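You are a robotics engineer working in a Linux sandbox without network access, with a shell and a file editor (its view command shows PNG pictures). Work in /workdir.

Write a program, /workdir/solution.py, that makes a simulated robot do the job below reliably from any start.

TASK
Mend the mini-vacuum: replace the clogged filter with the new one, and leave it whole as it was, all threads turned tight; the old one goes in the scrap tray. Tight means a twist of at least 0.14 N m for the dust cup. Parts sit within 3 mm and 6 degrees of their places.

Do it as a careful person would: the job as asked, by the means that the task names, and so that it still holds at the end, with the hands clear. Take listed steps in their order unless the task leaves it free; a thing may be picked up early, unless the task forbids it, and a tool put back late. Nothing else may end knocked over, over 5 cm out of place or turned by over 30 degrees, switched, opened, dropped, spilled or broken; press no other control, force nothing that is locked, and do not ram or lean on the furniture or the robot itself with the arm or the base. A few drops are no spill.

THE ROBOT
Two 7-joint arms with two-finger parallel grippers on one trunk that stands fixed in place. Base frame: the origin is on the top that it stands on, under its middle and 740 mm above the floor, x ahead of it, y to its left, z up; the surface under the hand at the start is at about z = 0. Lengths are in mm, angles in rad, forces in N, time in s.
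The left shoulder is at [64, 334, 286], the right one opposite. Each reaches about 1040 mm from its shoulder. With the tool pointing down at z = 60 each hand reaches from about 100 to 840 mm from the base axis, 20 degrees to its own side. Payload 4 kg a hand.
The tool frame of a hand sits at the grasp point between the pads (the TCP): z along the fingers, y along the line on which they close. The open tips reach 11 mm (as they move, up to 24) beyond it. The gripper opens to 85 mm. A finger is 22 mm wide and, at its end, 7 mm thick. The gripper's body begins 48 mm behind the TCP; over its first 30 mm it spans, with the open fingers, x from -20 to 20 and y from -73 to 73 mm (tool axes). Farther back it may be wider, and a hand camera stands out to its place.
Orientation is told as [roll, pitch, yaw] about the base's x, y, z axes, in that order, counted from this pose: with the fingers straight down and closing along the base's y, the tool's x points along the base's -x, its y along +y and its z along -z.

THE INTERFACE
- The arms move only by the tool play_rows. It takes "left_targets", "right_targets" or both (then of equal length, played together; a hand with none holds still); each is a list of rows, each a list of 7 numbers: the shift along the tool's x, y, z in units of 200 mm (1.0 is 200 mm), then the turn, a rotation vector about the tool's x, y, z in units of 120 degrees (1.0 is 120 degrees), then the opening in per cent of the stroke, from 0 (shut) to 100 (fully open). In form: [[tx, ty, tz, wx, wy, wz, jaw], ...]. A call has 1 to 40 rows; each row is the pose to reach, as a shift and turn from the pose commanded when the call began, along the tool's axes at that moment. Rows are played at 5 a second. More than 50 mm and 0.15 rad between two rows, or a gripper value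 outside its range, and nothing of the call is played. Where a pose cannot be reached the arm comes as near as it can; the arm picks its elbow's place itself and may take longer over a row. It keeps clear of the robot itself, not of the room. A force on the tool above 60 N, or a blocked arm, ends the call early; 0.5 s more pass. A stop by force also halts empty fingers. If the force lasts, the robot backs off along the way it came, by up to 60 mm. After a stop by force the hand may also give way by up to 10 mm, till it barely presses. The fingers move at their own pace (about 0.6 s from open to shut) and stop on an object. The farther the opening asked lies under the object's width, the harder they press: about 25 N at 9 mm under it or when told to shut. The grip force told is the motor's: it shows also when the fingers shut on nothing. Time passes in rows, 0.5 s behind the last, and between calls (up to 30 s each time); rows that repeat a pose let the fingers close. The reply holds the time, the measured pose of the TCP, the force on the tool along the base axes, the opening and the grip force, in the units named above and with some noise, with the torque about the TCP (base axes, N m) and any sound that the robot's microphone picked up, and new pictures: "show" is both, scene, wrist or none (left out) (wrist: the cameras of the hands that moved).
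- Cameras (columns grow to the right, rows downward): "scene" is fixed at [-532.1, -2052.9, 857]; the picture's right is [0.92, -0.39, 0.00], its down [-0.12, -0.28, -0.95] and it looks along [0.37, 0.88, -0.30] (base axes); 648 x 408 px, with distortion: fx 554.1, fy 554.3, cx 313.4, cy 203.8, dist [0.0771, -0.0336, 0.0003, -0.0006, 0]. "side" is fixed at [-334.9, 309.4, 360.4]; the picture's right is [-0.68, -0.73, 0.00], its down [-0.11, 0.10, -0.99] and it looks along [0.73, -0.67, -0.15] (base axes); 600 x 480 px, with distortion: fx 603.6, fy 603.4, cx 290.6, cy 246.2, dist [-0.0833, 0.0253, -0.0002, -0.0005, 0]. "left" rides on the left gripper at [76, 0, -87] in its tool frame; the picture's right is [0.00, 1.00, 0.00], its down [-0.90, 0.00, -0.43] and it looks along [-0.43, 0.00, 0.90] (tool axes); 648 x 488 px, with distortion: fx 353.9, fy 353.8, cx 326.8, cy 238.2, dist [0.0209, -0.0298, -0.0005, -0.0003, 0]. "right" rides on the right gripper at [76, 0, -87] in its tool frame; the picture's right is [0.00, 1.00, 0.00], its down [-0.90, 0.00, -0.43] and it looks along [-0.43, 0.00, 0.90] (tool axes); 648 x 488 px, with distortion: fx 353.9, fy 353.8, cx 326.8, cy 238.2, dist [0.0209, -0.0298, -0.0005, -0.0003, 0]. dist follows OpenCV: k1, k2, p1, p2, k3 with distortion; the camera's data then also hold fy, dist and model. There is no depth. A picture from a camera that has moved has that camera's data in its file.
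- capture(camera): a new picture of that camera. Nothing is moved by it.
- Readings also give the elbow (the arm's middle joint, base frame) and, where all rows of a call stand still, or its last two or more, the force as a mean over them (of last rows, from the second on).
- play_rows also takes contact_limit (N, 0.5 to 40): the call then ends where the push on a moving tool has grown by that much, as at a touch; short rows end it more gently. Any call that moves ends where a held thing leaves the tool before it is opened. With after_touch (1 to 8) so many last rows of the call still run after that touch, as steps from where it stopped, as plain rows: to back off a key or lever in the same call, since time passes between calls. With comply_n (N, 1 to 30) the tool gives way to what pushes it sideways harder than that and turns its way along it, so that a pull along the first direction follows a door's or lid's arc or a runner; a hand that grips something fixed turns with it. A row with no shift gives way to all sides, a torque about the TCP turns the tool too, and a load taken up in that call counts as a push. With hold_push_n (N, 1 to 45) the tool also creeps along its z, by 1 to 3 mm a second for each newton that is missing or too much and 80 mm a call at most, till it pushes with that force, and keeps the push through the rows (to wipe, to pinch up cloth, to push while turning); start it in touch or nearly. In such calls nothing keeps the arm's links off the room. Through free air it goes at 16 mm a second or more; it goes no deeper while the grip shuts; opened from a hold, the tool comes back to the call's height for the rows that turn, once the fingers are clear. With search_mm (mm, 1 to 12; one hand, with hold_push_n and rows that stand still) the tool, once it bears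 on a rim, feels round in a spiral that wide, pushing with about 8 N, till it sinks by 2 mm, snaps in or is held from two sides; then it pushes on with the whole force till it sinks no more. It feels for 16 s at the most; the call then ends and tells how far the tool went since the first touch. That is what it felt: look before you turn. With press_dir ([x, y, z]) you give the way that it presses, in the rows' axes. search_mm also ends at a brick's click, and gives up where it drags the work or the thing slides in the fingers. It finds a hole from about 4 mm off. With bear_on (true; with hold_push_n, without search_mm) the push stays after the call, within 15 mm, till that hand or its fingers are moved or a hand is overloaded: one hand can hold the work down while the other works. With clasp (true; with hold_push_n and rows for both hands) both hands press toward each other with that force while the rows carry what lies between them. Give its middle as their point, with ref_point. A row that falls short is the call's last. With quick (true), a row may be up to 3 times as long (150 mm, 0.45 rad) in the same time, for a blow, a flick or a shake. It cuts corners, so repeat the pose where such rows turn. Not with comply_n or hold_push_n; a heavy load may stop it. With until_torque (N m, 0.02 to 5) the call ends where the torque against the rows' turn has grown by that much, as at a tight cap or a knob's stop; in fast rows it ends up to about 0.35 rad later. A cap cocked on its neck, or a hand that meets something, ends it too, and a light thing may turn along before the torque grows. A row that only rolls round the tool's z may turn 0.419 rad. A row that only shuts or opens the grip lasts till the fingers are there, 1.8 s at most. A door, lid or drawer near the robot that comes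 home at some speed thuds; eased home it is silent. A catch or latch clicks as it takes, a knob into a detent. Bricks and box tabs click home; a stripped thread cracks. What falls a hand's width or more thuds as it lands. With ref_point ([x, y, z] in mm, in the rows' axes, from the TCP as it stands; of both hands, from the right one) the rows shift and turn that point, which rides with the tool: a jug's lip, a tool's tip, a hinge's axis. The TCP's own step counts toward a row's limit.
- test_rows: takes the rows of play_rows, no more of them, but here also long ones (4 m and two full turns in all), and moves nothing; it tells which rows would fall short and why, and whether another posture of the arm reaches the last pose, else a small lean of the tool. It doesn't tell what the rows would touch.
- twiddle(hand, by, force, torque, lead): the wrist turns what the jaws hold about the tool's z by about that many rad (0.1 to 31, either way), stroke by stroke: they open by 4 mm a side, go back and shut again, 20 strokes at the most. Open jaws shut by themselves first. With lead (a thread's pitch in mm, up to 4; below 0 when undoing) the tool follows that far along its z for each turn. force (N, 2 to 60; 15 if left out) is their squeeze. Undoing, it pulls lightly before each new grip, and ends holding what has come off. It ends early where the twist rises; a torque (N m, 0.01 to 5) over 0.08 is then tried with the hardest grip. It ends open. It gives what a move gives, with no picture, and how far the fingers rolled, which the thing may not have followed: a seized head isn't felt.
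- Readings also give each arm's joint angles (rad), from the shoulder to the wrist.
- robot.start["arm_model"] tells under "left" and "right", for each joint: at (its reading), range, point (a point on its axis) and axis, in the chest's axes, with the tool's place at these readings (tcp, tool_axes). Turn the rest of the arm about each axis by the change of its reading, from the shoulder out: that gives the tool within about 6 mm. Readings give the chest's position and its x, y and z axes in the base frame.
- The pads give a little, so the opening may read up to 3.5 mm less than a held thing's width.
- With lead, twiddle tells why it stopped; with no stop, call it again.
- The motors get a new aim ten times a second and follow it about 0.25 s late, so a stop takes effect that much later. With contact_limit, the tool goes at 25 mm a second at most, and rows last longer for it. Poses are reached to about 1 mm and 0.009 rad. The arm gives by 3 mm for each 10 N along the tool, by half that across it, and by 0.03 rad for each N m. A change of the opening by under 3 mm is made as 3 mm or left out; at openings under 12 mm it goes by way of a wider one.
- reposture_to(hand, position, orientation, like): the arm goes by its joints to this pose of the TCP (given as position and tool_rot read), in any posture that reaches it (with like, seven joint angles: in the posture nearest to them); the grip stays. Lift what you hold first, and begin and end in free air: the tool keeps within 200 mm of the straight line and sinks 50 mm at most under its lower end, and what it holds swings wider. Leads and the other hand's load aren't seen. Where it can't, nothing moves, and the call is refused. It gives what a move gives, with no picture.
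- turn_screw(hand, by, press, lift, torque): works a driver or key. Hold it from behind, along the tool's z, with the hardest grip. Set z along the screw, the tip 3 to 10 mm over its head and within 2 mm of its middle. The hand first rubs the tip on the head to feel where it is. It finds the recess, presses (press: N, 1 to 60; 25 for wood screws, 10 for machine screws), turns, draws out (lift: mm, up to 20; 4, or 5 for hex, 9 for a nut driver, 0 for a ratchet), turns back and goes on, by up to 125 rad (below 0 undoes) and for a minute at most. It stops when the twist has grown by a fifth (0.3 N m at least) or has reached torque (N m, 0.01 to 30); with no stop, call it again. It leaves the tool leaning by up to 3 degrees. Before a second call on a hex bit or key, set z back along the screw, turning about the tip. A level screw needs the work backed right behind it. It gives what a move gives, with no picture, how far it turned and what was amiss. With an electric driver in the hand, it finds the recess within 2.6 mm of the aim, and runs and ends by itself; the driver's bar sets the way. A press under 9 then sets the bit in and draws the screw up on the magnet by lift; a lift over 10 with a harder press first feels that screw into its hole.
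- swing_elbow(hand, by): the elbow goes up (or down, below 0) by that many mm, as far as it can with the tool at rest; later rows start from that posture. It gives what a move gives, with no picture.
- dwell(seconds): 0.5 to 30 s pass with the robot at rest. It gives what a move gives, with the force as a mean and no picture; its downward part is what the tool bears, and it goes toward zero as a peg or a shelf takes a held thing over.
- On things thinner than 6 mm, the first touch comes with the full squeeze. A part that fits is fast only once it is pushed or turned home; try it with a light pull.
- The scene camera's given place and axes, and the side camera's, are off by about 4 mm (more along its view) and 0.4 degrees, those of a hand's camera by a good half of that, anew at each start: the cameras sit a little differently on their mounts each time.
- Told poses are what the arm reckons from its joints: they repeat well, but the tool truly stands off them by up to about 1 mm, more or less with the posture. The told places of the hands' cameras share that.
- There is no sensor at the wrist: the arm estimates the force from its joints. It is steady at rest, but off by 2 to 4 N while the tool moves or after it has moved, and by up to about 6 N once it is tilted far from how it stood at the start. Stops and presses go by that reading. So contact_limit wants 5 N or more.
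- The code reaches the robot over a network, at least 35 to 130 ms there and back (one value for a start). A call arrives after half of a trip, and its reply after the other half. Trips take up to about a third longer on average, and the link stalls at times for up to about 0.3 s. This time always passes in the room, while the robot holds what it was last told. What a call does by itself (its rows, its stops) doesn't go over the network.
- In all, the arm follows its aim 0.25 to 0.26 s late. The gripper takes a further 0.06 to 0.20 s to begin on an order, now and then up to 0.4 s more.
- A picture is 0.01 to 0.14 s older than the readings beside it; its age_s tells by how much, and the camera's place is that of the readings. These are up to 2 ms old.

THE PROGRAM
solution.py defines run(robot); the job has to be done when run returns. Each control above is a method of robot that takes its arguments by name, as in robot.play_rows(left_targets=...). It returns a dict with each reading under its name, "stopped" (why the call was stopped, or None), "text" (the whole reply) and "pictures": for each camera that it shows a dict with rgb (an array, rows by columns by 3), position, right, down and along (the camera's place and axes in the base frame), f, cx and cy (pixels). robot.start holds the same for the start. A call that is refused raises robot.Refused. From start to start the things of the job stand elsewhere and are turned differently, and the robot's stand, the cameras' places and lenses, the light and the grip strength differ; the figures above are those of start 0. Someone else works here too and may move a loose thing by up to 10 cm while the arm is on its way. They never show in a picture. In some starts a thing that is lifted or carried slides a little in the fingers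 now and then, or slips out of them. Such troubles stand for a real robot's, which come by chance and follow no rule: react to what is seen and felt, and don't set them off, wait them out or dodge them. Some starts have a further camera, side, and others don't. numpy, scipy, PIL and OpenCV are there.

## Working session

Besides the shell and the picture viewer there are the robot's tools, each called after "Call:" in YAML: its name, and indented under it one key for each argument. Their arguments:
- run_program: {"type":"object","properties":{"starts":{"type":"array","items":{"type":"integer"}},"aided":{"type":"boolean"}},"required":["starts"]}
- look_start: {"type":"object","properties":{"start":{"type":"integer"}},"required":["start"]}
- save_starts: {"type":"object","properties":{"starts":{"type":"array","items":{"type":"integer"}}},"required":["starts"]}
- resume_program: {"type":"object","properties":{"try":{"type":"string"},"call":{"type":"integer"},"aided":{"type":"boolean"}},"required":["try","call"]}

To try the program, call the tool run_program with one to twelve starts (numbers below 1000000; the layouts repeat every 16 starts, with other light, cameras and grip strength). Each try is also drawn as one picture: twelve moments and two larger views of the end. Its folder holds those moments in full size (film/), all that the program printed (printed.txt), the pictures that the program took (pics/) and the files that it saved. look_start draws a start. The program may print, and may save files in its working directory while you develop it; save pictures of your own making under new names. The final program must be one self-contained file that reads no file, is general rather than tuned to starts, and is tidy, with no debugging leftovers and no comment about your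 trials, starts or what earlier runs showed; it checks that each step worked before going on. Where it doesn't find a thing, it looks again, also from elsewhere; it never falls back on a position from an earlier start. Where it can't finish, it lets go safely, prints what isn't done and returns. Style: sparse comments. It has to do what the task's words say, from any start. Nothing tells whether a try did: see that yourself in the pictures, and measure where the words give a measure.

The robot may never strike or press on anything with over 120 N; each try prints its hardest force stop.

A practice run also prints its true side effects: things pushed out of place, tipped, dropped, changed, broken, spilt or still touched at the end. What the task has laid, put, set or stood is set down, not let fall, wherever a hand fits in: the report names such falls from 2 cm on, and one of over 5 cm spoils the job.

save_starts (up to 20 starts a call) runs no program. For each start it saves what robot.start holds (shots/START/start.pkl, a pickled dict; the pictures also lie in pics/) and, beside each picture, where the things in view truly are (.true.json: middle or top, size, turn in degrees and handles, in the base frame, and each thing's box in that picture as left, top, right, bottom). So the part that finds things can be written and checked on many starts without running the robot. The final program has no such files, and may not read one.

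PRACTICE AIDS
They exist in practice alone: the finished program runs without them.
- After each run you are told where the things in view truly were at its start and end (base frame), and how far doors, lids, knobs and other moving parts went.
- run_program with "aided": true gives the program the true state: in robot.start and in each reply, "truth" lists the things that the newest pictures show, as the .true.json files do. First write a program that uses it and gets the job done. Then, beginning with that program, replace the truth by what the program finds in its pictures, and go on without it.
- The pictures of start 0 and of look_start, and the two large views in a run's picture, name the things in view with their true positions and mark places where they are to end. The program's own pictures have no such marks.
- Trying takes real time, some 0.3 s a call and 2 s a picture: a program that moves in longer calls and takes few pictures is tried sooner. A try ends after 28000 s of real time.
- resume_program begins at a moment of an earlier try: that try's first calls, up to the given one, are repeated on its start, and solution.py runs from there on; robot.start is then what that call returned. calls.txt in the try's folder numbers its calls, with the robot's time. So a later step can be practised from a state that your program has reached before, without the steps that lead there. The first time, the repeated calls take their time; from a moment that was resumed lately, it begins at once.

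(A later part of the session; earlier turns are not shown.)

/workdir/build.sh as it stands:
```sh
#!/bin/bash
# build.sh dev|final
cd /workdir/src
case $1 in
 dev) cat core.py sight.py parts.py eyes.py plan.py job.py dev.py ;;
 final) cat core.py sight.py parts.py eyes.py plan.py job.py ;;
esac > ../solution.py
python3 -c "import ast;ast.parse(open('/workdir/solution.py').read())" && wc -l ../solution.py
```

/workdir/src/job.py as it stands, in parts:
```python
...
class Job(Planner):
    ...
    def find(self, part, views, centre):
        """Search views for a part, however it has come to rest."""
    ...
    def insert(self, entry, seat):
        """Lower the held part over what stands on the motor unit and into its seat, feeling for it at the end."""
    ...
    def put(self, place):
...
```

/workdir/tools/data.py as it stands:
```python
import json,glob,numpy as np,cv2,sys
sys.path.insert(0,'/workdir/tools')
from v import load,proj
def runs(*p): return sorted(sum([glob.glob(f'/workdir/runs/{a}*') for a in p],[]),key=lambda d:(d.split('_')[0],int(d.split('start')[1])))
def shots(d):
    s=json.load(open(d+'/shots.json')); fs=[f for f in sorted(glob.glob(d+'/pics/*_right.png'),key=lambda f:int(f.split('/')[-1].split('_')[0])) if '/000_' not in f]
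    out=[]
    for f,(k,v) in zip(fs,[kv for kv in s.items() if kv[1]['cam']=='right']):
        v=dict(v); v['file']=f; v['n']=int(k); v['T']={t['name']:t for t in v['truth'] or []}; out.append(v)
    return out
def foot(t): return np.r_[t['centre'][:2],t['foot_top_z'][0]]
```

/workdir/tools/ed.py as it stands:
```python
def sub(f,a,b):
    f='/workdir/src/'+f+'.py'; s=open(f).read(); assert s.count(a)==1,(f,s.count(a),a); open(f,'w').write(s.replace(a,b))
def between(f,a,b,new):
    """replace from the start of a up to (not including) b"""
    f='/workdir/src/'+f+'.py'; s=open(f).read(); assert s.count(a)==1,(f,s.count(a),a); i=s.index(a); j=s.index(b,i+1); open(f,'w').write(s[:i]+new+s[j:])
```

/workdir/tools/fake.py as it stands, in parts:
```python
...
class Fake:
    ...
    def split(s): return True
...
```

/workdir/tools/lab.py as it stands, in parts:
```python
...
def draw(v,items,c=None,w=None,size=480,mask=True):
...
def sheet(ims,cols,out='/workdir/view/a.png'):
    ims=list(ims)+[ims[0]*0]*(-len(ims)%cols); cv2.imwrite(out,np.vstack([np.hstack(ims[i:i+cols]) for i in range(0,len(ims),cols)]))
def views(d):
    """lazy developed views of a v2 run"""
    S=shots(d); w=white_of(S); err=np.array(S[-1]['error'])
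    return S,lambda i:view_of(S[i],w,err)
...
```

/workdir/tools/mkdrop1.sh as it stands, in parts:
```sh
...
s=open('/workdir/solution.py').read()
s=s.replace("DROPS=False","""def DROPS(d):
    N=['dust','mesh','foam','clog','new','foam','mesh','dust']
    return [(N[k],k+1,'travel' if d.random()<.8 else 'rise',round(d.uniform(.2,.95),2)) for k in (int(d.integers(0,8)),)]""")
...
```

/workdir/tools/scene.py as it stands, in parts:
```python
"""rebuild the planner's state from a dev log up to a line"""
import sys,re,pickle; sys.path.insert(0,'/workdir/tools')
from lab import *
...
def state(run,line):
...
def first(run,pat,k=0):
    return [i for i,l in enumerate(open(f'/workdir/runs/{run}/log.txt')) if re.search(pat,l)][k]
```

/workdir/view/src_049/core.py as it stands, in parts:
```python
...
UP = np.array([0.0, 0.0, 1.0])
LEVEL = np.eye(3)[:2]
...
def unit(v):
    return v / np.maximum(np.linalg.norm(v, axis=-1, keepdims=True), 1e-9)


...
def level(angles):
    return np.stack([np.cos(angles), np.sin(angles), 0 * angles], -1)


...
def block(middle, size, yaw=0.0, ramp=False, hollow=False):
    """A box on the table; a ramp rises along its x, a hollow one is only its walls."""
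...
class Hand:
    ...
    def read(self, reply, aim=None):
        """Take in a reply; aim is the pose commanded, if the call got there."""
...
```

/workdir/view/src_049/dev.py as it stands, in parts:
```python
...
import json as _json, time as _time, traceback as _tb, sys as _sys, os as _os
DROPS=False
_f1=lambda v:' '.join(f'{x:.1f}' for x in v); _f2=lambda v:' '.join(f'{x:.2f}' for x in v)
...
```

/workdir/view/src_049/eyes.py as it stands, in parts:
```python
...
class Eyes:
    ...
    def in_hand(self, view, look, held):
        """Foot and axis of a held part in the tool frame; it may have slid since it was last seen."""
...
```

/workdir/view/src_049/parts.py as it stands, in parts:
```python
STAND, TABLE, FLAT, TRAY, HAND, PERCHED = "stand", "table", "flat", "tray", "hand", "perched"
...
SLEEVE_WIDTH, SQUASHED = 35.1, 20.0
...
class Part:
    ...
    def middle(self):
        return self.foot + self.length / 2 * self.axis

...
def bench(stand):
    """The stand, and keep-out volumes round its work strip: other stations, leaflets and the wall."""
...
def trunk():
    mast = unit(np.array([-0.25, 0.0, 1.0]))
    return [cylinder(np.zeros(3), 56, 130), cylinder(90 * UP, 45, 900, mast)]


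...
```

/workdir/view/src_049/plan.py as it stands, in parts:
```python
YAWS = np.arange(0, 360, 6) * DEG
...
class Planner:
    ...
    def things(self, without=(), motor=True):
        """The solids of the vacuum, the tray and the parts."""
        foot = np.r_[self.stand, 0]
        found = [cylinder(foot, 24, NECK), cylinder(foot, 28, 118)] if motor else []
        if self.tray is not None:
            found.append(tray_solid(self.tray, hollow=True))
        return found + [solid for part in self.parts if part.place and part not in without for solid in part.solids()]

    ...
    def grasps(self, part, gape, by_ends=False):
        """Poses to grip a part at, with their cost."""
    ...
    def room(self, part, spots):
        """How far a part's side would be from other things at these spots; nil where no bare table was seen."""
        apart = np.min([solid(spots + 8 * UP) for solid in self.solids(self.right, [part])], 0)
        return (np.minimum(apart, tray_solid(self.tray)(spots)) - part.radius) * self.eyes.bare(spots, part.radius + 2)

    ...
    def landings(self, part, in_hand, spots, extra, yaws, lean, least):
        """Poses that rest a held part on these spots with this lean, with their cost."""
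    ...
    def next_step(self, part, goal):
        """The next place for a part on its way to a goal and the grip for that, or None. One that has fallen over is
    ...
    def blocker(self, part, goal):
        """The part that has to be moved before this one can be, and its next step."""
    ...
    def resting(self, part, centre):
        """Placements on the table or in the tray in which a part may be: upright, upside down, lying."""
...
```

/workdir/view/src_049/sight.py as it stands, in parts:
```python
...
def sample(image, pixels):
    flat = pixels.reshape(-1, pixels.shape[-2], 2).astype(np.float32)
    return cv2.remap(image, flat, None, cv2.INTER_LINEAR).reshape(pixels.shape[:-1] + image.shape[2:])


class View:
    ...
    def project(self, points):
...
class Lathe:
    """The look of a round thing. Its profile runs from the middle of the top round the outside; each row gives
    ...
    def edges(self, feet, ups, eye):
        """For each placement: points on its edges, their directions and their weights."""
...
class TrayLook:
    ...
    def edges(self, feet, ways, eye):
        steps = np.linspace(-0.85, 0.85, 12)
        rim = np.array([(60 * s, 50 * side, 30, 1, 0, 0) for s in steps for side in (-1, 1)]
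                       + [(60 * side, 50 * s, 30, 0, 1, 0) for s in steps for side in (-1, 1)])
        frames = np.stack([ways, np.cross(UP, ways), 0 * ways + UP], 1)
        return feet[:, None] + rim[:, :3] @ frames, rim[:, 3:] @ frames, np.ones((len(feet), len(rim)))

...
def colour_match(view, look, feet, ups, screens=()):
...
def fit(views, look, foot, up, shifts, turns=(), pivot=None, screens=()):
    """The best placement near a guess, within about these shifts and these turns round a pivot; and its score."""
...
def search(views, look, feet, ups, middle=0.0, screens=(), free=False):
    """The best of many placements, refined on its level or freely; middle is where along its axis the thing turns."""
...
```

```bash
cd /workdir && cp -r src view/src_050 && python3 - <<'E'
import sys; sys.path.insert(0,'tools')
from ed import sub
sub('parts','''def bench(stand):
    """The stand, and keep-out volumes round its work strip: other stations, leaflets and the wall."""
''','''def bench(stand, depth):
    """The stand, and keep-out volumes round a work strip that deep behind it: other stations, leaflets, the wall."""
''')
sub('parts','block((x + 40, y + 350), (320, 396, 58))','block((x + 31, y + 350), (302, 396, 58))')
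sub('parts','block((x + 290, y + 170), (193, 1040, 268), ramp=True), block((x + 550, y), (200, 3000, 2000))]',
 'block((x + depth + 97, y + 170), (193, 1040, 268), ramp=True), block((x + 550, y), (200, 3000, 2000))]')
sub('parts','''SLEEVE_WIDTH, SQUASHED = 35.1, 20.0
''','''SLEEVE_WIDTH, SQUASHED = 35.1, 20.0
LEAST_DEPTH, MOST_DEPTH = 193.0, 290.0
''')
sub('plan','''        return found + bench(self.stand) + self.taken_spots + self.things([self.held, *without], motor)
''','''        return found + bench(self.stand, self.depth()) + self.taken_spots + self.things([self.held, *without], motor)
''')
sub('plan','''    def solids(self, hand, without=(), other_arm=True, motor=True):
''','''    def depth(self):
        """How far behind the stand the table is clear; a part that has rolled further shows that there is room."""
        backs = [part.middle[0] + part.length / 2 * abs(part.axis[0]) + part.radius * np.hypot(*part.axis[1:])
                 for part in self.parts if part.place == TABLE]
        return np.clip(max(backs, default=0) - self.stand[0], LEAST_DEPTH, MOST_DEPTH)

    def solids(self, hand, without=(), other_arm=True, motor=True):
''')
sub('plan','''        solids = self.solids(self.right, [part], other_arm=False)
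        for step, axis in''','''        solids = trunk() + bench(self.stand, MOST_DEPTH) + self.things([part])
        for step, axis in''')
E
cat > /tmp/deep.py <<'E'
import sys; sys.path.insert(0,'/workdir/tools')
from scene import *
for run,name in (('050_start519','shroud'),('048_start435','shroud'),('047_start420','cup')):
    L=open(f'/workdir/runs/{run}/log.txt').read().split('\n')
    i=[k for k,x in enumerate(L) if re.match('Trying again: the .*'+name+' slipped',x)][-1]
    J,S,V,pic=state(run,i); p=getattr(J,name); last=p.foot.copy(); p.place=None
    m=re.search(r'p\[(.*?)\]',L[i-1]); p.foot=np.array(m[1].split(),float)
    centre=J.stand+np.clip((p.foot[:2]-J.stand)/2,-60,60); t=time.time()
    ok=J.find(p,[V(pic+k) for k in range(1,5)],centre)
    print(run,ok,p.place,p.foot,p.axis,f'depth {J.depth():.0f} {time.time()-t:.0f}s')
    if ok:
        goal=TABLE if run!='048_start435' else STAND
        print('   grasps',[int(np.isfinite(J.grasps(p,*g)[1]).sum()) for g in p.grips],'step',J.next_step(p,goal))
        if J.next_step(p,goal) is None:
            try: o,s=J.blocker(p,goal); print('   blocker',o.name,s)
            except Exception as e: print('   ',e)
E
python3 /tmp/deep.py 2>&1 | tail -20
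```

```text
050_start519 False None [ 403.1 -216.1  210.6] [0. 0. 1.] depth 193 13s
048_start435 True table [ 418.59 -249.62   21.5 ] [0.45 0.89 0.  ] depth 235 15s
   grasps [42, 34, 2] step ('table', 61.0, False)
047_start420 True table [ 499.58 -332.07    0.  ] [0. 0. 1.] depth 247 21s
   grasps [312, 332] step ('table', 74, False)
```

```bash
cd /workdir && cat > /tmp/deep2.py <<'E'
import sys; sys.path.insert(0,'/workdir/tools')
from scene import *
ims=[]
for run,name,tf,ta in (('050_start519','shroud',[484,-133,60],-UP),('047_start420','cup',None,None)):
    L=open(f'/workdir/runs/{run}/log.txt').read().split('\n')
    i=[k for k,x in enumerate(L) if re.match('Trying again: the .*'+name+' slipped',x)][-1]
    J,S,V,pic=state(run,i); p=getattr(J,name); p.place=None
    m=re.search(r'p\[(.*?)\]',L[i-1]); p.foot=np.array(m[1].split(),float)
    centre=J.stand+np.clip((p.foot[:2]-J.stand)/2,-60,60)
    if tf is None:
        T={t['name']:t for s in S[pic+1:] for t in s['truth'] if 'centre' in t}; c=np.array(T['dust cup']['centre']); ta=unit(np.array(T['crevice nozzle']['centre'])-c); tf=c-50*ta
    tf=np.array(tf,float)
    for r,shift in enumerate(((0, 0), (0, -130), (0, 130), (130, 0))):
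        if pic+4*r+4>=len(S): break
        vs=[V(pic+4*r+k) for k in range(1,5)]
        res=[search(vs,p.look,f,u,p.length/2,J.things([p])) for f,u in J.resting(p,centre+shift)]
        print(run,r,[(None if x[0] is None else x[0].round(),round(x[2],2)) for x in res],'| true fit %.2f'%fit(vs,p.look,tf,ta,4*LEVEL)[2],'hues',[round(float(colour_match(v,p.look,tf[None],ta[None])[0]),2) for v in vs])
        if r==0: ims+=[draw(v,[(p.look,tf,ta)]+([(p.look,res[0][0],res[0][1])] if name=='cup' else []),tf+ta*30+([0,60,0] if name=='cup' else 0),110 if name=='cup' else 50,320) for v in vs]
sheet(ims,4)
E
python3 /tmp/deep2.py 2>&1 | cut -c1-260| tail -20
```

```text
050_start519 0 [(array([ 482., -133.,    0.]), np.float64(0.29)), (array([484., -90.,  60.]), np.float64(0.15)), (array([ 473., -178.,   22.]), np.float64(0.2))] | true fit 0.21 hues [0.1, 0.0, 0.05, 0.15]
050_start519 1 [(None, 0.0), (array([ 486., -133.,   60.]), np.float64(0.28)), (array([ 531., -156.,   22.]), np.float64(0.17))] | true fit 0.28 hues [0.23, 0.25, 0.0, 0.28]
050_start519 2 [(array([ 483., -132.,    0.]), np.float64(0.27)), (array([ 529., -118.,   60.]), np.float64(0.09)), (array([ 481., -179.,   22.]), np.float64(0.21))] | true fit 0.17 hues [0.01, 0.03, 0.0, 0.17]
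050_start519 3 [(array([ 485., -135.,    0.]), np.float64(0.28)), (None, 0.0), (array([ 486., -179.,   22.]), np.float64(0.2))] | true fit 0.18 hues [0.12, 0.03, 0.0, 0.05]
047_start420 0 [(array([ 500., -332.,    0.]), np.float64(0.43)), (array([ 523., -339.,  131.]), np.float64(0.33)), (array([ 586., -413.,   28.]), np.float64(0.41))] | true fit 0.32 hues [0.83, 0.78, 0.0, 0.01]
```

View /workdir/view/a.png

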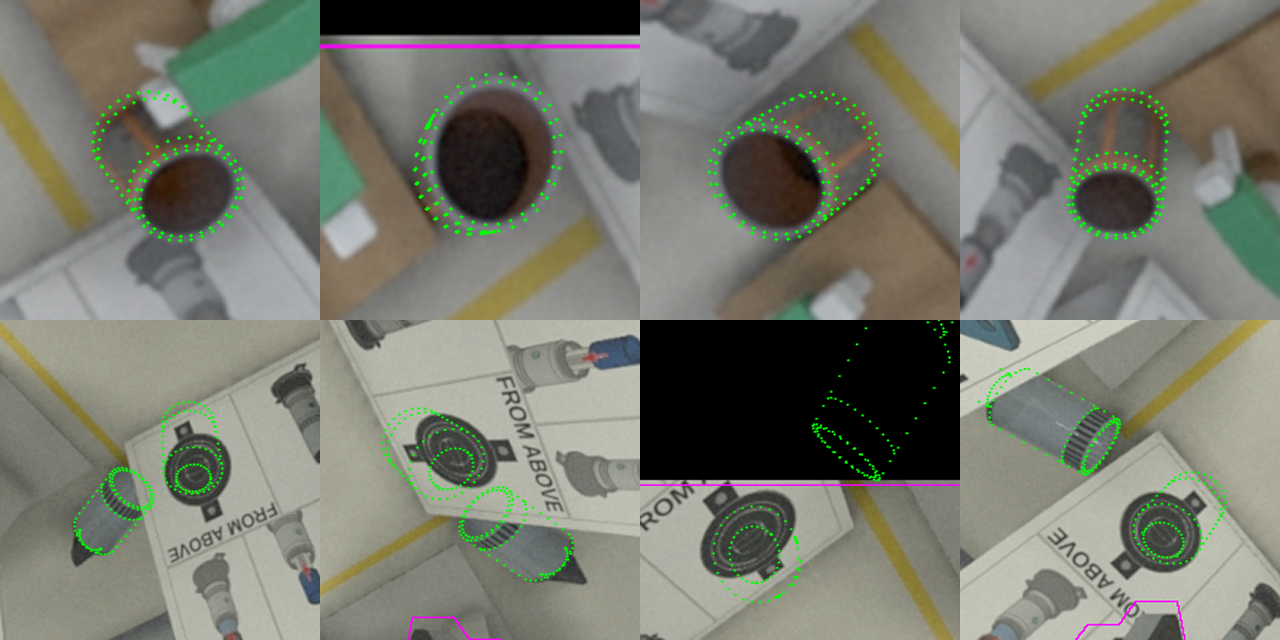

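```bash
cd /workdir; cat > /tmp/mouth.py <<'E'
import sys,glob; sys.path.insert(0,'/workdir/tools')
from lab import *
for d in sorted(glob.glob('/workdir/runs/0[45]*_start*')):
    if not os.path.exists(d+'/shots.json'): continue
    txt=open(d+'/log.txt').read()
    if not re.search(r'mesh shroud \[[^\]]*\] y\S+ t1[78]\d',txt) if (re:=__import__('re')) else 0: continue
    S,V=views(d); k=0
    for i,s in enumerate(S):
        for t in s['truth'] or []:
            if t['name']=='mesh shroud' and t.get('tilt',0)>170 and k<6:
                v=V(i); c=np.array(t['centre'])+30*UP; P=c+np.vstack([level(np.arange(8)*.785)*r for r in (6,14)]); px=v.project(P[None]); ok=sample(v.clear,px)[0]>.5
                if ok.all():
                    h=sample(v.hue,px)[0]; b=sample(v.brightness,px)[0]; k+=1
                    print(d[-12:],i,'r/g',np.percentile(h[:,0],[10,50,90]),'b/g',np.percentile(h[:,1],[10,50,90]),'G',np.percentile(b,[10,50,90]))
E
python3 /tmp/mouth.py 2>&1 | head -20; cat tools/findbench.py | head -30; ls /tmp/cases.p*
```

```text
046_start403 15 r/g [0.15 0.38 0.57] b/g [-0.47 -0.12  0.05] G [0.14 0.18 0.23]
046_start403 16 r/g [0.21 0.29 0.43] b/g [-0.16 -0.01  0.06] G [0.04 0.05 0.12]
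046_start403 17 r/g [0.21 0.5  0.69] b/g [-0.76 -0.33 -0.  ] G [0.09 0.13 0.2 ]
046_start403 18 r/g [0.11 0.33 0.47] b/g [-0.19 -0.08  0.06] G [0.11 0.14 0.23]
046_start403 19 r/g [0.02 0.18 0.25] b/g [-0.    0.05  0.09] G [0.14 0.16 0.25]
046_start403 22 r/g [0.3  0.48 0.67] b/g [-0.56 -0.2  -0.04] G [0.1  0.13 0.17]
050_start519 15 r/g [0.17 0.4  0.74] b/g [-0.75 -0.11  0.05] G [0.1  0.16 0.21]
050_start519 16 r/g [0.22 0.33 0.48] b/g [-0.2  -0.01  0.07] G [0.06 0.08 0.19]
050_start519 17 r/g [0.27 0.55 0.73] b/g [-0.57 -0.31 -0.03] G [0.1  0.15 0.19]
050_start519 18 r/g [0.14 0.27 0.35] b/g [-0.06 -0.01  0.07] G [0.14 0.17 0.2 ]
050_start519 19 r/g [0.09 0.18 0.22] b/g [0.01 0.05 0.08] G [0.15 0.18 0.21]
050_start519 22 r/g [0.29 0.42 0.67] b/g [-0.48 -0.16 -0.05] G [0.1  0.16 0.2 ]
"""find() on recorded overviews of fallen parts: python3 tools/findbench.py k n [name]"""
import sys,pickle; sys.path.insert(0,'/workdir/tools')
from scene import *
C=pickle.load(open('/tmp/cases.pkl','rb')); k,n=int(sys.argv[1]),int(sys.argv[2]); only=sys.argv[3] if len(sys.argv)>3 else ''
for d,g,name,t,T in [c for c in C if only in c[2]][k::n]:
    run=d.split('/')[-1]; line=first(run,f'PIC#{g[-1]} '); J,S,V,pic=state(run,line+1)
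    vs=[V(i) for i in g]; p=[p for p in J.parts if p.name==name][0]; p.place=None; p.foot=np.r_[J.stand,100]
    sc=[]; f0=G['search']
    def spy(*a,**k): r=f0(*a,**k); sc.append(r[2]); return r
    G['search']=spy; t0=time.time()
    centre=np.mean([v.tcp[:2] for v in vs],0); ok=J.find(p,vs,centre); G['search']=f0
    o=''
    if ok:
        c=p.foot+p.axis*(50 if p.nozzle else p.height/2); e=np.linalg.norm(c-t['centre']); tilt=np.degrees(np.arccos(p.axis[2]))
        dy=(np.degrees(np.arctan2(p.axis[1],p.axis[0]))-t['yaw']+90+180)%360-180
        o=f'err {e:.1f} tilt {tilt:.0f}/{t["tilt"]} dyaw {dy:.0f}'
        nxt=g[-1]+1
        if nxt<len(S) and S[nxt]['who'].startswith('approach'):
            o+=' close %.2f'%fit([V(nxt)],p.look,p.foot,p.axis,6*LEVEL,[.12*UP] if abs(p.axis[2])<.9 else [],p.middle,J.things([p]))[2]
    print(run[:3]+run[9:],g[0],name[:4],' '.join(f'{s:.2f}' for s in sc),ok,o,flush=True)
/tmp/cases.pkl
/tmp/cases.py
```

```bash
cd /workdir && cat /tmp/cases.py | head -20; nproc; python3 - <<'E'
import sys; sys.path.insert(0,'tools')
from ed import sub
sub('sight','''    "blue": ((-0.54''','''    "murky": ((0.4, -0.15), (0.3, 0.4), 0, 0.22),
    "blue": ((-0.54''')
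sub('parts','''                    (19.5, 0, 0.3, None, 0), (0, 0, 0, None, 0))''','''                    (19, 0, 0.7, "murky", 0), (0, 0, 0, None, 0))''')
sub('parts','LEAST_DEPTH, MOST_DEPTH = 193.0, 290.0','LEAST_DEPTH, MOST_DEPTH = 193.0, 240.0')
sub('plan','''    def solids(self, hand, without=(), other_arm=True, motor=True):
''','''    def doubt(self, foot):
        """Far back, a drawing on a leaflet may pass for a part."""
        return 0.15 * (foot is not None and foot[0] - self.stand[0] > LEAST_DEPTH)

    def solids(self, hand, without=(), other_arm=True, motor=True):
''')
sub('job','''        foot, axis, score = max(found, key=lambda placement: placement[2])
        if score > 0.42:
''','''        score, foot, axis = max(((score - self.doubt(foot), foot, axis) for foot, axis, score in found),
                                key=lambda placement: placement[0])
        if score > 0.42:
''')
E
python3 /tmp/deep.py 2>&1 | tail; python3 /tmp/deep2.py 2>&1 | cut -c1-230| tail -5
```

```text
import sys,pickle; sys.path.insert(0,'/workdir/tools')
from lab import *
out=[]
for d in runs('039','043','045','046','047'):
    if not os.path.exists(d+'/shots.json'): continue
    S=shots(d); seen=set(); i=4
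    while i<len(S):
        if S[i]['who'].startswith('overview'):
            g=[i]
            while g[-1]+1<len(S) and S[g[-1]+1]['who'].startswith('overview') and len(g)<4: g.append(g[-1]+1)
            T={}
            for k in g: T.update(S[k]['T'])
            for n in ('new filter','clogged filter','mesh shroud','foam sleeve','dust cup'):
                t=T.get(n)
                if t and t.get('tilt',0)>20 and len(g)>2:
                    key=(n,tuple(np.round(np.array(t['centre'])/8)))
                    if key not in seen: seen.add(key); out.append((d,g,n,t,T))
            i=g[-1]+1
        else: i+=1
pickle.dump(out,open('/tmp/cases.pkl','wb'))
2
050_start519 False None [ 403.1 -216.1  210.6] [0. 0. 1.] depth 193 13s
048_start435 True table [ 418.83 -249.74   21.5 ] [0.45 0.89 0.  ] depth 235 13s
   grasps [42, 32, 2] step ('table', 61.0, False)
047_start420 False None [ 403.  -342.3  276.8] [0. 0. 1.] depth 193 20s
050_start519 0 [(array([ 482., -133.,    0.]), np.float64(0.29)), (array([ 484., -133.,   60.]), np.float64(0.46)), (array([ 473., -178.,   22.]), np.float64(0.18))] | true fit 0.46 hues [0.54, 0.9, 0.56, 0.69]
050_start519 1 [(None, 0.0), (array([ 486., -133.,   60.]), np.float64(0.39)), (array([ 531., -156.,   22.]), np.float64(0.17))] | true fit 0.39 hues [0.53, 0.25, 0.0, 0.72]
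050_start519 2 [(array([ 483., -132.,    0.]), np.float64(0.27)), (array([ 484., -133.,   60.]), np.float64(0.45)), (array([ 481., -180.,   22.]), np.float64(0.2))] | true fit 0.45 hues [0.64, 0.32, 0.85, 0.66]
050_start519 3 [(array([ 485., -135.,    0.]), np.float64(0.28)), (array([ 485., -133.,   60.]), np.float64(0.42)), (array([ 529., -136.,   22.]), np.float64(0.18))] | true fit 0.42 hues [0.77, 0.42, 0.55, 0.58]
047_start420 0 [(array([ 500., -332.,    0.]), np.float64(0.43)), (array([ 523., -339.,  131.]), np.float64(0.33)), (array([ 565., -430.,   28.]), np.float64(0.33))] | true fit 0.32 hues [0.83, 0.78, 0.0, 0.01]
```

```bash
cd /workdir && cat > /tmp/mouth2.py <<'E'
import sys; sys.path.insert(0,'/workdir/tools')
from lab import *
def look(r,w,ow=1,mesh=0): return Lathe((0, 60, 0, "orange", 0), (19.6, 60, 1, None, 0), (21.5, 58, 1, "orange", 1),
                    (21.5, 50, 1, None, 0.7), (21.5, 8, 0.5, None, 0), (21.5, 0, ow, None, 0),
                    (r, 0, w, "murky", 0), (0, 0, 0, None, 0))
for d,f,ids in (('050_start519',[484,-133,60],(15,19)),('046_start403',None,(15,19))):
    S,V=views('/workdir/runs/'+d)
    if f is None: f=np.array([t for t in S[15]['truth'] if t['name']=='mesh shroud'][0]['centre'])+30*UP
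    f=np.array(f,float)
    for i0 in ids:
        vs=[V(i) for i in range(i0,i0+4)]
        print(d,i0,[f'{r}/{w}:%.2f'%fit(vs,look(r,w),f,-UP,3*LEVEL)[2] for r in (17.5,18.5,19.5) for w in (.7,2,4)])
    L=look(18.5,1); ff=fit(vs,L,f,-UP,3*LEVEL)[0]; acc={}
    for v in vs:
        P,T,W=L.edges(ff[None],-UP[None],v.eye); px=v.project(P); dx,dy=np.moveaxis(unit(v.project(P+.5*T)-px),-1,0); e=sample(v.edges,px); al=(e[...,0]*(dy*dy-dx*dx)-2*e[...,1]*dx*dy)[0]
        keys=[f'ring r{r:.1f} h{h:.0f}' for r,h in zip(*L.rings[:2])]+['outline']*L.outlines.shape[1]
        for k,a,w in zip(keys,al,W[0]*sample(v.clear,px)[0]): acc.setdefault(k,[0,0]); acc[k][0]+=a*w; acc[k][1]+=w
    print('   ',{k:(round(a/max(w,1e-9),2).item(),int(w/4)) for k,(a,w) in acc.items() if w>0})
E
python3 /tmp/mouth2.py 2>&1 | cut -c1-260| tail -8; grep -n "mesh shroud.*size" -m1 -r shots/0/pics/*.true.json | head -1
```

```text
050_start519 15 ['17.5/0.7:0.50', '17.5/2:0.63', '17.5/4:0.72', '18.5/0.7:0.50', '18.5/2:0.64', '18.5/4:0.73', '19.5/0.7:0.45', '19.5/2:0.49', '19.5/4:0.54']
050_start519 19 ['17.5/0.7:0.41', '17.5/2:0.45', '17.5/4:0.49', '18.5/0.7:0.40', '18.5/2:0.45', '18.5/4:0.48', '19.5/0.7:0.37', '19.5/2:0.38', '19.5/4:0.38']
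    {'ring r21.5 h58': (0.53, 9), 'ring r21.5 h50': (0.23, 8), 'ring r21.5 h8': (0.27, 4), 'ring r21.5 h0': (0.14, 15), 'ring r18.5 h0': (0.73, 15), 'outline': (0.35, 6)}
046_start403 15 ['17.5/0.7:0.65', '17.5/2:0.75', '17.5/4:0.82', '18.5/0.7:0.64', '18.5/2:0.73', '18.5/4:0.80', '19.5/0.7:0.56', '19.5/2:0.58', '19.5/4:0.62']
046_start403 19 ['17.5/0.7:0.57', '17.5/2:0.65', '17.5/4:0.71', '18.5/0.7:0.55', '18.5/2:0.61', '18.5/4:0.67', '19.5/0.7:0.50', '19.5/2:0.53', '19.5/4:0.57']
    {'ring r21.5 h58': (0.4, 10), 'ring r21.5 h50': (0.33, 10), 'ring r21.5 h8': (0.19, 4), 'ring r21.5 h0': (0.28, 19), 'ring r18.5 h0': (0.63, 18), 'outline': (0.51, 7)}
```

```bash
cd /workdir && python3 - <<'E'
import sys; sys.path.insert(0,'tools')
from ed import sub
sub('parts','(19, 0, 0.7, "murky", 0)','(18, 0, 3.5, "murky", 0)')
E
sed -i "s/runs('039','043','045','046','047')/runs('039','043','045','046','047','048','050')/" /tmp/cases.py && python3 /tmp/cases.py; (python3 tools/findbench.py 0 2 shroud > /tmp/f0.txt 2>&1 & python3 tools/findbench.py 1 2 shroud > /tmp/f1.txt 2>&1; wait); sort /tmp/f0.txt /tmp/f1.txt | cut -c1-130 | head -24; python3 /tmp/deep.py 2>&1 | tail -6
```

```text
039_start220 25 clog [294, -261, 13] 82.0 90 | 039_start222 47 mesh [514, -63, 21] 136.0 90 | 039_start224 25 clog [327, -240, 13] 159.0 90 | 039_start224 35 clog [318, -236, 13] 159.0 90 | 039_start225 10 dust [411, -392, 28] -59.0 90 | 039_start225 37 foam [86, -119, 17] 62.0 90 | 039_start226 52 dust [215, -264, 28] 80.0 90 | 039_start227 20 foam [338, -162, 22] -61.0 180 | 039_start227 37 foam [332, -228, 17] 164.0 90 | 039_start227 60 foam [161, -235, 17] -57.0 90 | 039_start228 41 foam [352, -66, 23] -22.0 107 | 039_start229 32 new  [193, -215, 14] -79.0 91 | 039_start230 10 dust [464, -439, 30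] 31.0 95 | 039_start230 32 new  [339, -328, 17] 99.0 90 | 045_start204 60 foam [405, -194, 21] -112.0 79 | 045_start246 37 foam [391, -159, 17] -54.0 90 | 045_start246 55 foam [393, -152, 17] 140.0 90 | 045_start246 73 foam [421, -186, 17] -87.0 90 | 045_start246 91 foam [326, -75, 17] 134.0 90 | 045_start252 59 foam [406, -167, 17] -63.0 90 | 045_start252 85 foam [371, -126, 17] 114.0 90 | 045_start253 51 foam [297, -243, 179] -89.0 45 | 045_start253 84 foam [370, -260, 18] 115.0 90 | 045_start263 42 foam [350, -252, 17] -70.0 90 | 045_start266 71 foam [399, -392, 17] 90.0 90 | 045_start267 32 foam [242, -108, 17] -90.0 90 | 045_start270 68 clog [218, -194, 138] -86.0 60 | 046_start401 40 new  [287, -211, 138] -163.0 61 | 046_start402 48 dust [209, -261, 28] 83.0 90 | 046_start403 15 mesh [353, 6, 42] 148.0 180 | 046_start404 32 new  [205, -102, 13] -14.0 90 | 046_start405 20 foam [220, -145, 18] -138.0 90 | 046_start405 32 new  [339, -255, 13] 37.0 90 | 046_start407 55 clog [285, -443, 17] -124.0 90 | 046_start407 55 dust [366, -398, 39] 119.0 116 | 046_start408 25 clog [249, -250, 31] -83.0 21 | 046_start409 24 clog [236, -189, 138] -66.0 63 | 046_start410 25 clog [278, -402, 13] 158.0 90 | 046_start411 20 foam [298, -182, 22] 129.0 180 | 047_start416 10 dust [283, -365, 41] 27.0 115 | 047_start420 10 dust [534, -467, 28] -159.0 90 | 047_start421 30 new  [73, -68, 13] 143.0 90 | 047_start422 30 new  [218, -342, 13] 72.0 90 | 047_start429 35 foam [350, -269, 19] 134.0 90 | 047_start430 10 dust [356, -296, 28] 22.0 90 | 047_start430 57 dust [-32, -159, 28] -85.0 90 | 047_start430 63 dust [-21, -156, 28] -85.0 90 | 048_start432 10 dust [274, -363, 39] -24.0 81 | 048_start435 47 mesh [432, -221, 21] -27.0 90 | 048_start436 10 dust [415, -383, 28] 64.0 90 | 048_start436 22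 foam [356, -138, 18] 45.0 90 | 048_start437 46 dust [309, -270, 28] -72.0 90 | 048_start440 25 clog [269, -350, 17] -164.0 90 | 048_start441 47 mesh [172, -160, 25] -161.0 99 | 048_start443 41 mesh [489, -210, 21] -67.0 90 | 050_start513 25 clog [233, -353, 17] -31.0 90 | 050_start516 25 clog [222, -356, 17] 22.0 90 | 050_start518 25 clog [313, -387, 17] 120.0 90 | 050_start518 62 clog [331, -359, 17] -168.0 90 | 050_start519 15 mesh [484, -133, 30] -116.0 180 | 60
039222 47 mesh 0.15 0.11 0.20 0.00 False 
046403 15 mesh 0.00 0.00 0.00 0.00 False 
048435 47 mesh 0.10 0.15 0.65 0.00 True err 2.0 tilt 90/90 dyaw -180
048441 47 mesh 0.08 0.13 0.49 0.00 True err 0.6 tilt 97/99 dyaw 38 close 0.70
048443 41 mesh 0.18 0.00 0.74 0.00 True err 0.9 tilt 90/90 dyaw 1 close 0.87
050519 15 mesh 0.29 0.75 0.20 0.00 True err 0.6 tilt 180/180 dyaw -154
050_start519 True table [ 484.23 -133.59   60.  ] [ 0.  0. -1.] depth 225 13s
   grasps [20, 12] step None
    the hand cannot get at the mesh shroud
048_start435 True table [ 418.63 -249.62   21.5 ] [0.45 0.89 0.  ] depth 235 12s
   grasps [42, 34, 2] step ('table', 61.0, False)
047_start420 False None [ 403.  -342.3  276.8] [0. 0. 1.] depth 193 16s
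```

```bash
cd /workdir; python3 - <<'E'
import sys; sys.path.insert(0,'tools')
from ed import sub
sub('parts','''STAND, TABLE, FLAT, TRAY, HAND, PERCHED = "stand", "table", "flat", "tray", "hand", "perched"
''','''STAND, TRAY, HAND, PERCHED = "stand", "tray", "hand", "perched"
ASIDE = TABLE, FLAT, INVERTED = "table", "flat", "inverted"
''')
sub('plan','''        lean = 0.0 if abs(in_hand[1][1]) > 0.5 else''','''        if place == INVERTED:
            return self.landings(part, in_hand, spots, crowding, YAWS[::3], np.pi, 10)
        lean = 0.0 if abs(in_hand[1][1]) > 0.5 else''')
sub('plan','SPARE if place in (TABLE, FLAT) else 0','SPARE if place in ASIDE else 0')
sub('plan','''        places = [goal, TABLE] if part.axis[2] > 0.6 else [TRAY] * (goal == TRAY) + [TABLE, FLAT]
''','''        places = [goal, TABLE] if part.axis[2] > 0.6 else [TRAY] * (goal == TRAY) + [TABLE, FLAT]
        places += [INVERTED] * bool(part.axis[2] < -0.6)
''')
sub('job','''        if part.place == TABLE and place in (TABLE, FLAT):''','''        if part.place == TABLE and place in ASIDE:''')
sub('job','''        try:
            self.put(TABLE)
        except NoWay:
            self.put(FLAT)
''','''        for place in ASIDE[:-1]:
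            with suppress(NoWay):
                return self.put(place)
        return self.put(ASIDE[-1])
''')
E
python3 /tmp/deep.py 2>&1 | tail -6; cat tools/drops2.sh; ls /tmp/d_*.txt; tail -3 $(ls -t /tmp/d_*.txt | head -1) | cut -c1-200
```

```text
050_start519 True table [ 484.23 -133.59   60.  ] [ 0.  0. -1.] depth 225 13s
   grasps [20, 12] step ('inverted', 61.0, False)
048_start435 True table [ 418.63 -249.62   21.5 ] [0.45 0.89 0.  ] depth 235 13s
   grasps [42, 34, 2] step ('table', 61.0, False)
047_start420 False None [ 403.  -342.3  276.8] [0. 0. 1.] depth 193 19s
#!/bin/bash
# drops2.sh N tag : runs in background, result /tmp/d_tag.txt
cd /workdir; export OMP_NUM_THREADS=1 OPENBLAS_NUM_THREADS=1
seq 0 15 | xargs -P 2 -I{} sh -c "python3 tools/drops.py $1 {} > /tmp/d_$2_{}.part 2>&1"
cat /tmp/d_$2_*.part > /tmp/d_$2.txt; rm /tmp/d_$2_*.part
echo $2: $(grep -c FAIL /tmp/d_$2.txt) of $(grep -c DROP /tmp/d_$2.txt)
/tmp/d_base.txt
/tmp/d_v2.txt
/tmp/d_v3.txt
9 7 0 7s foa DROP(-20,77,-127) t:foa(-14,84)-127_ p:foa(153,90)-108_ t:foa(148,76)-108/-40_ p:foa(-181,-13)-18/50 || 
9 8 0 1s mes DROP(-89,57,60) t:mes(-82,74)-101/20_ p:mes(138,94)-54/-55~ || 
9 9 0 0s dus DROP(117,-78,up) || 
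```

```bash
cd /workdir && (bash tools/drops2.sh 1 v4 > /tmp/v4.out 2>&1 &) ; ./build.sh dev && python3 - <<'PY'
s=open('/workdir/solution.py').read()
s=s.replace("DROPS=False","""def DROPS(d):
    return [('mesh',7,'travel',round(d.uniform(.25,.9),2))]""")
open('/workdir/solution.py','w').write(s)
PY
```

```text
1818 ../solution.py
```

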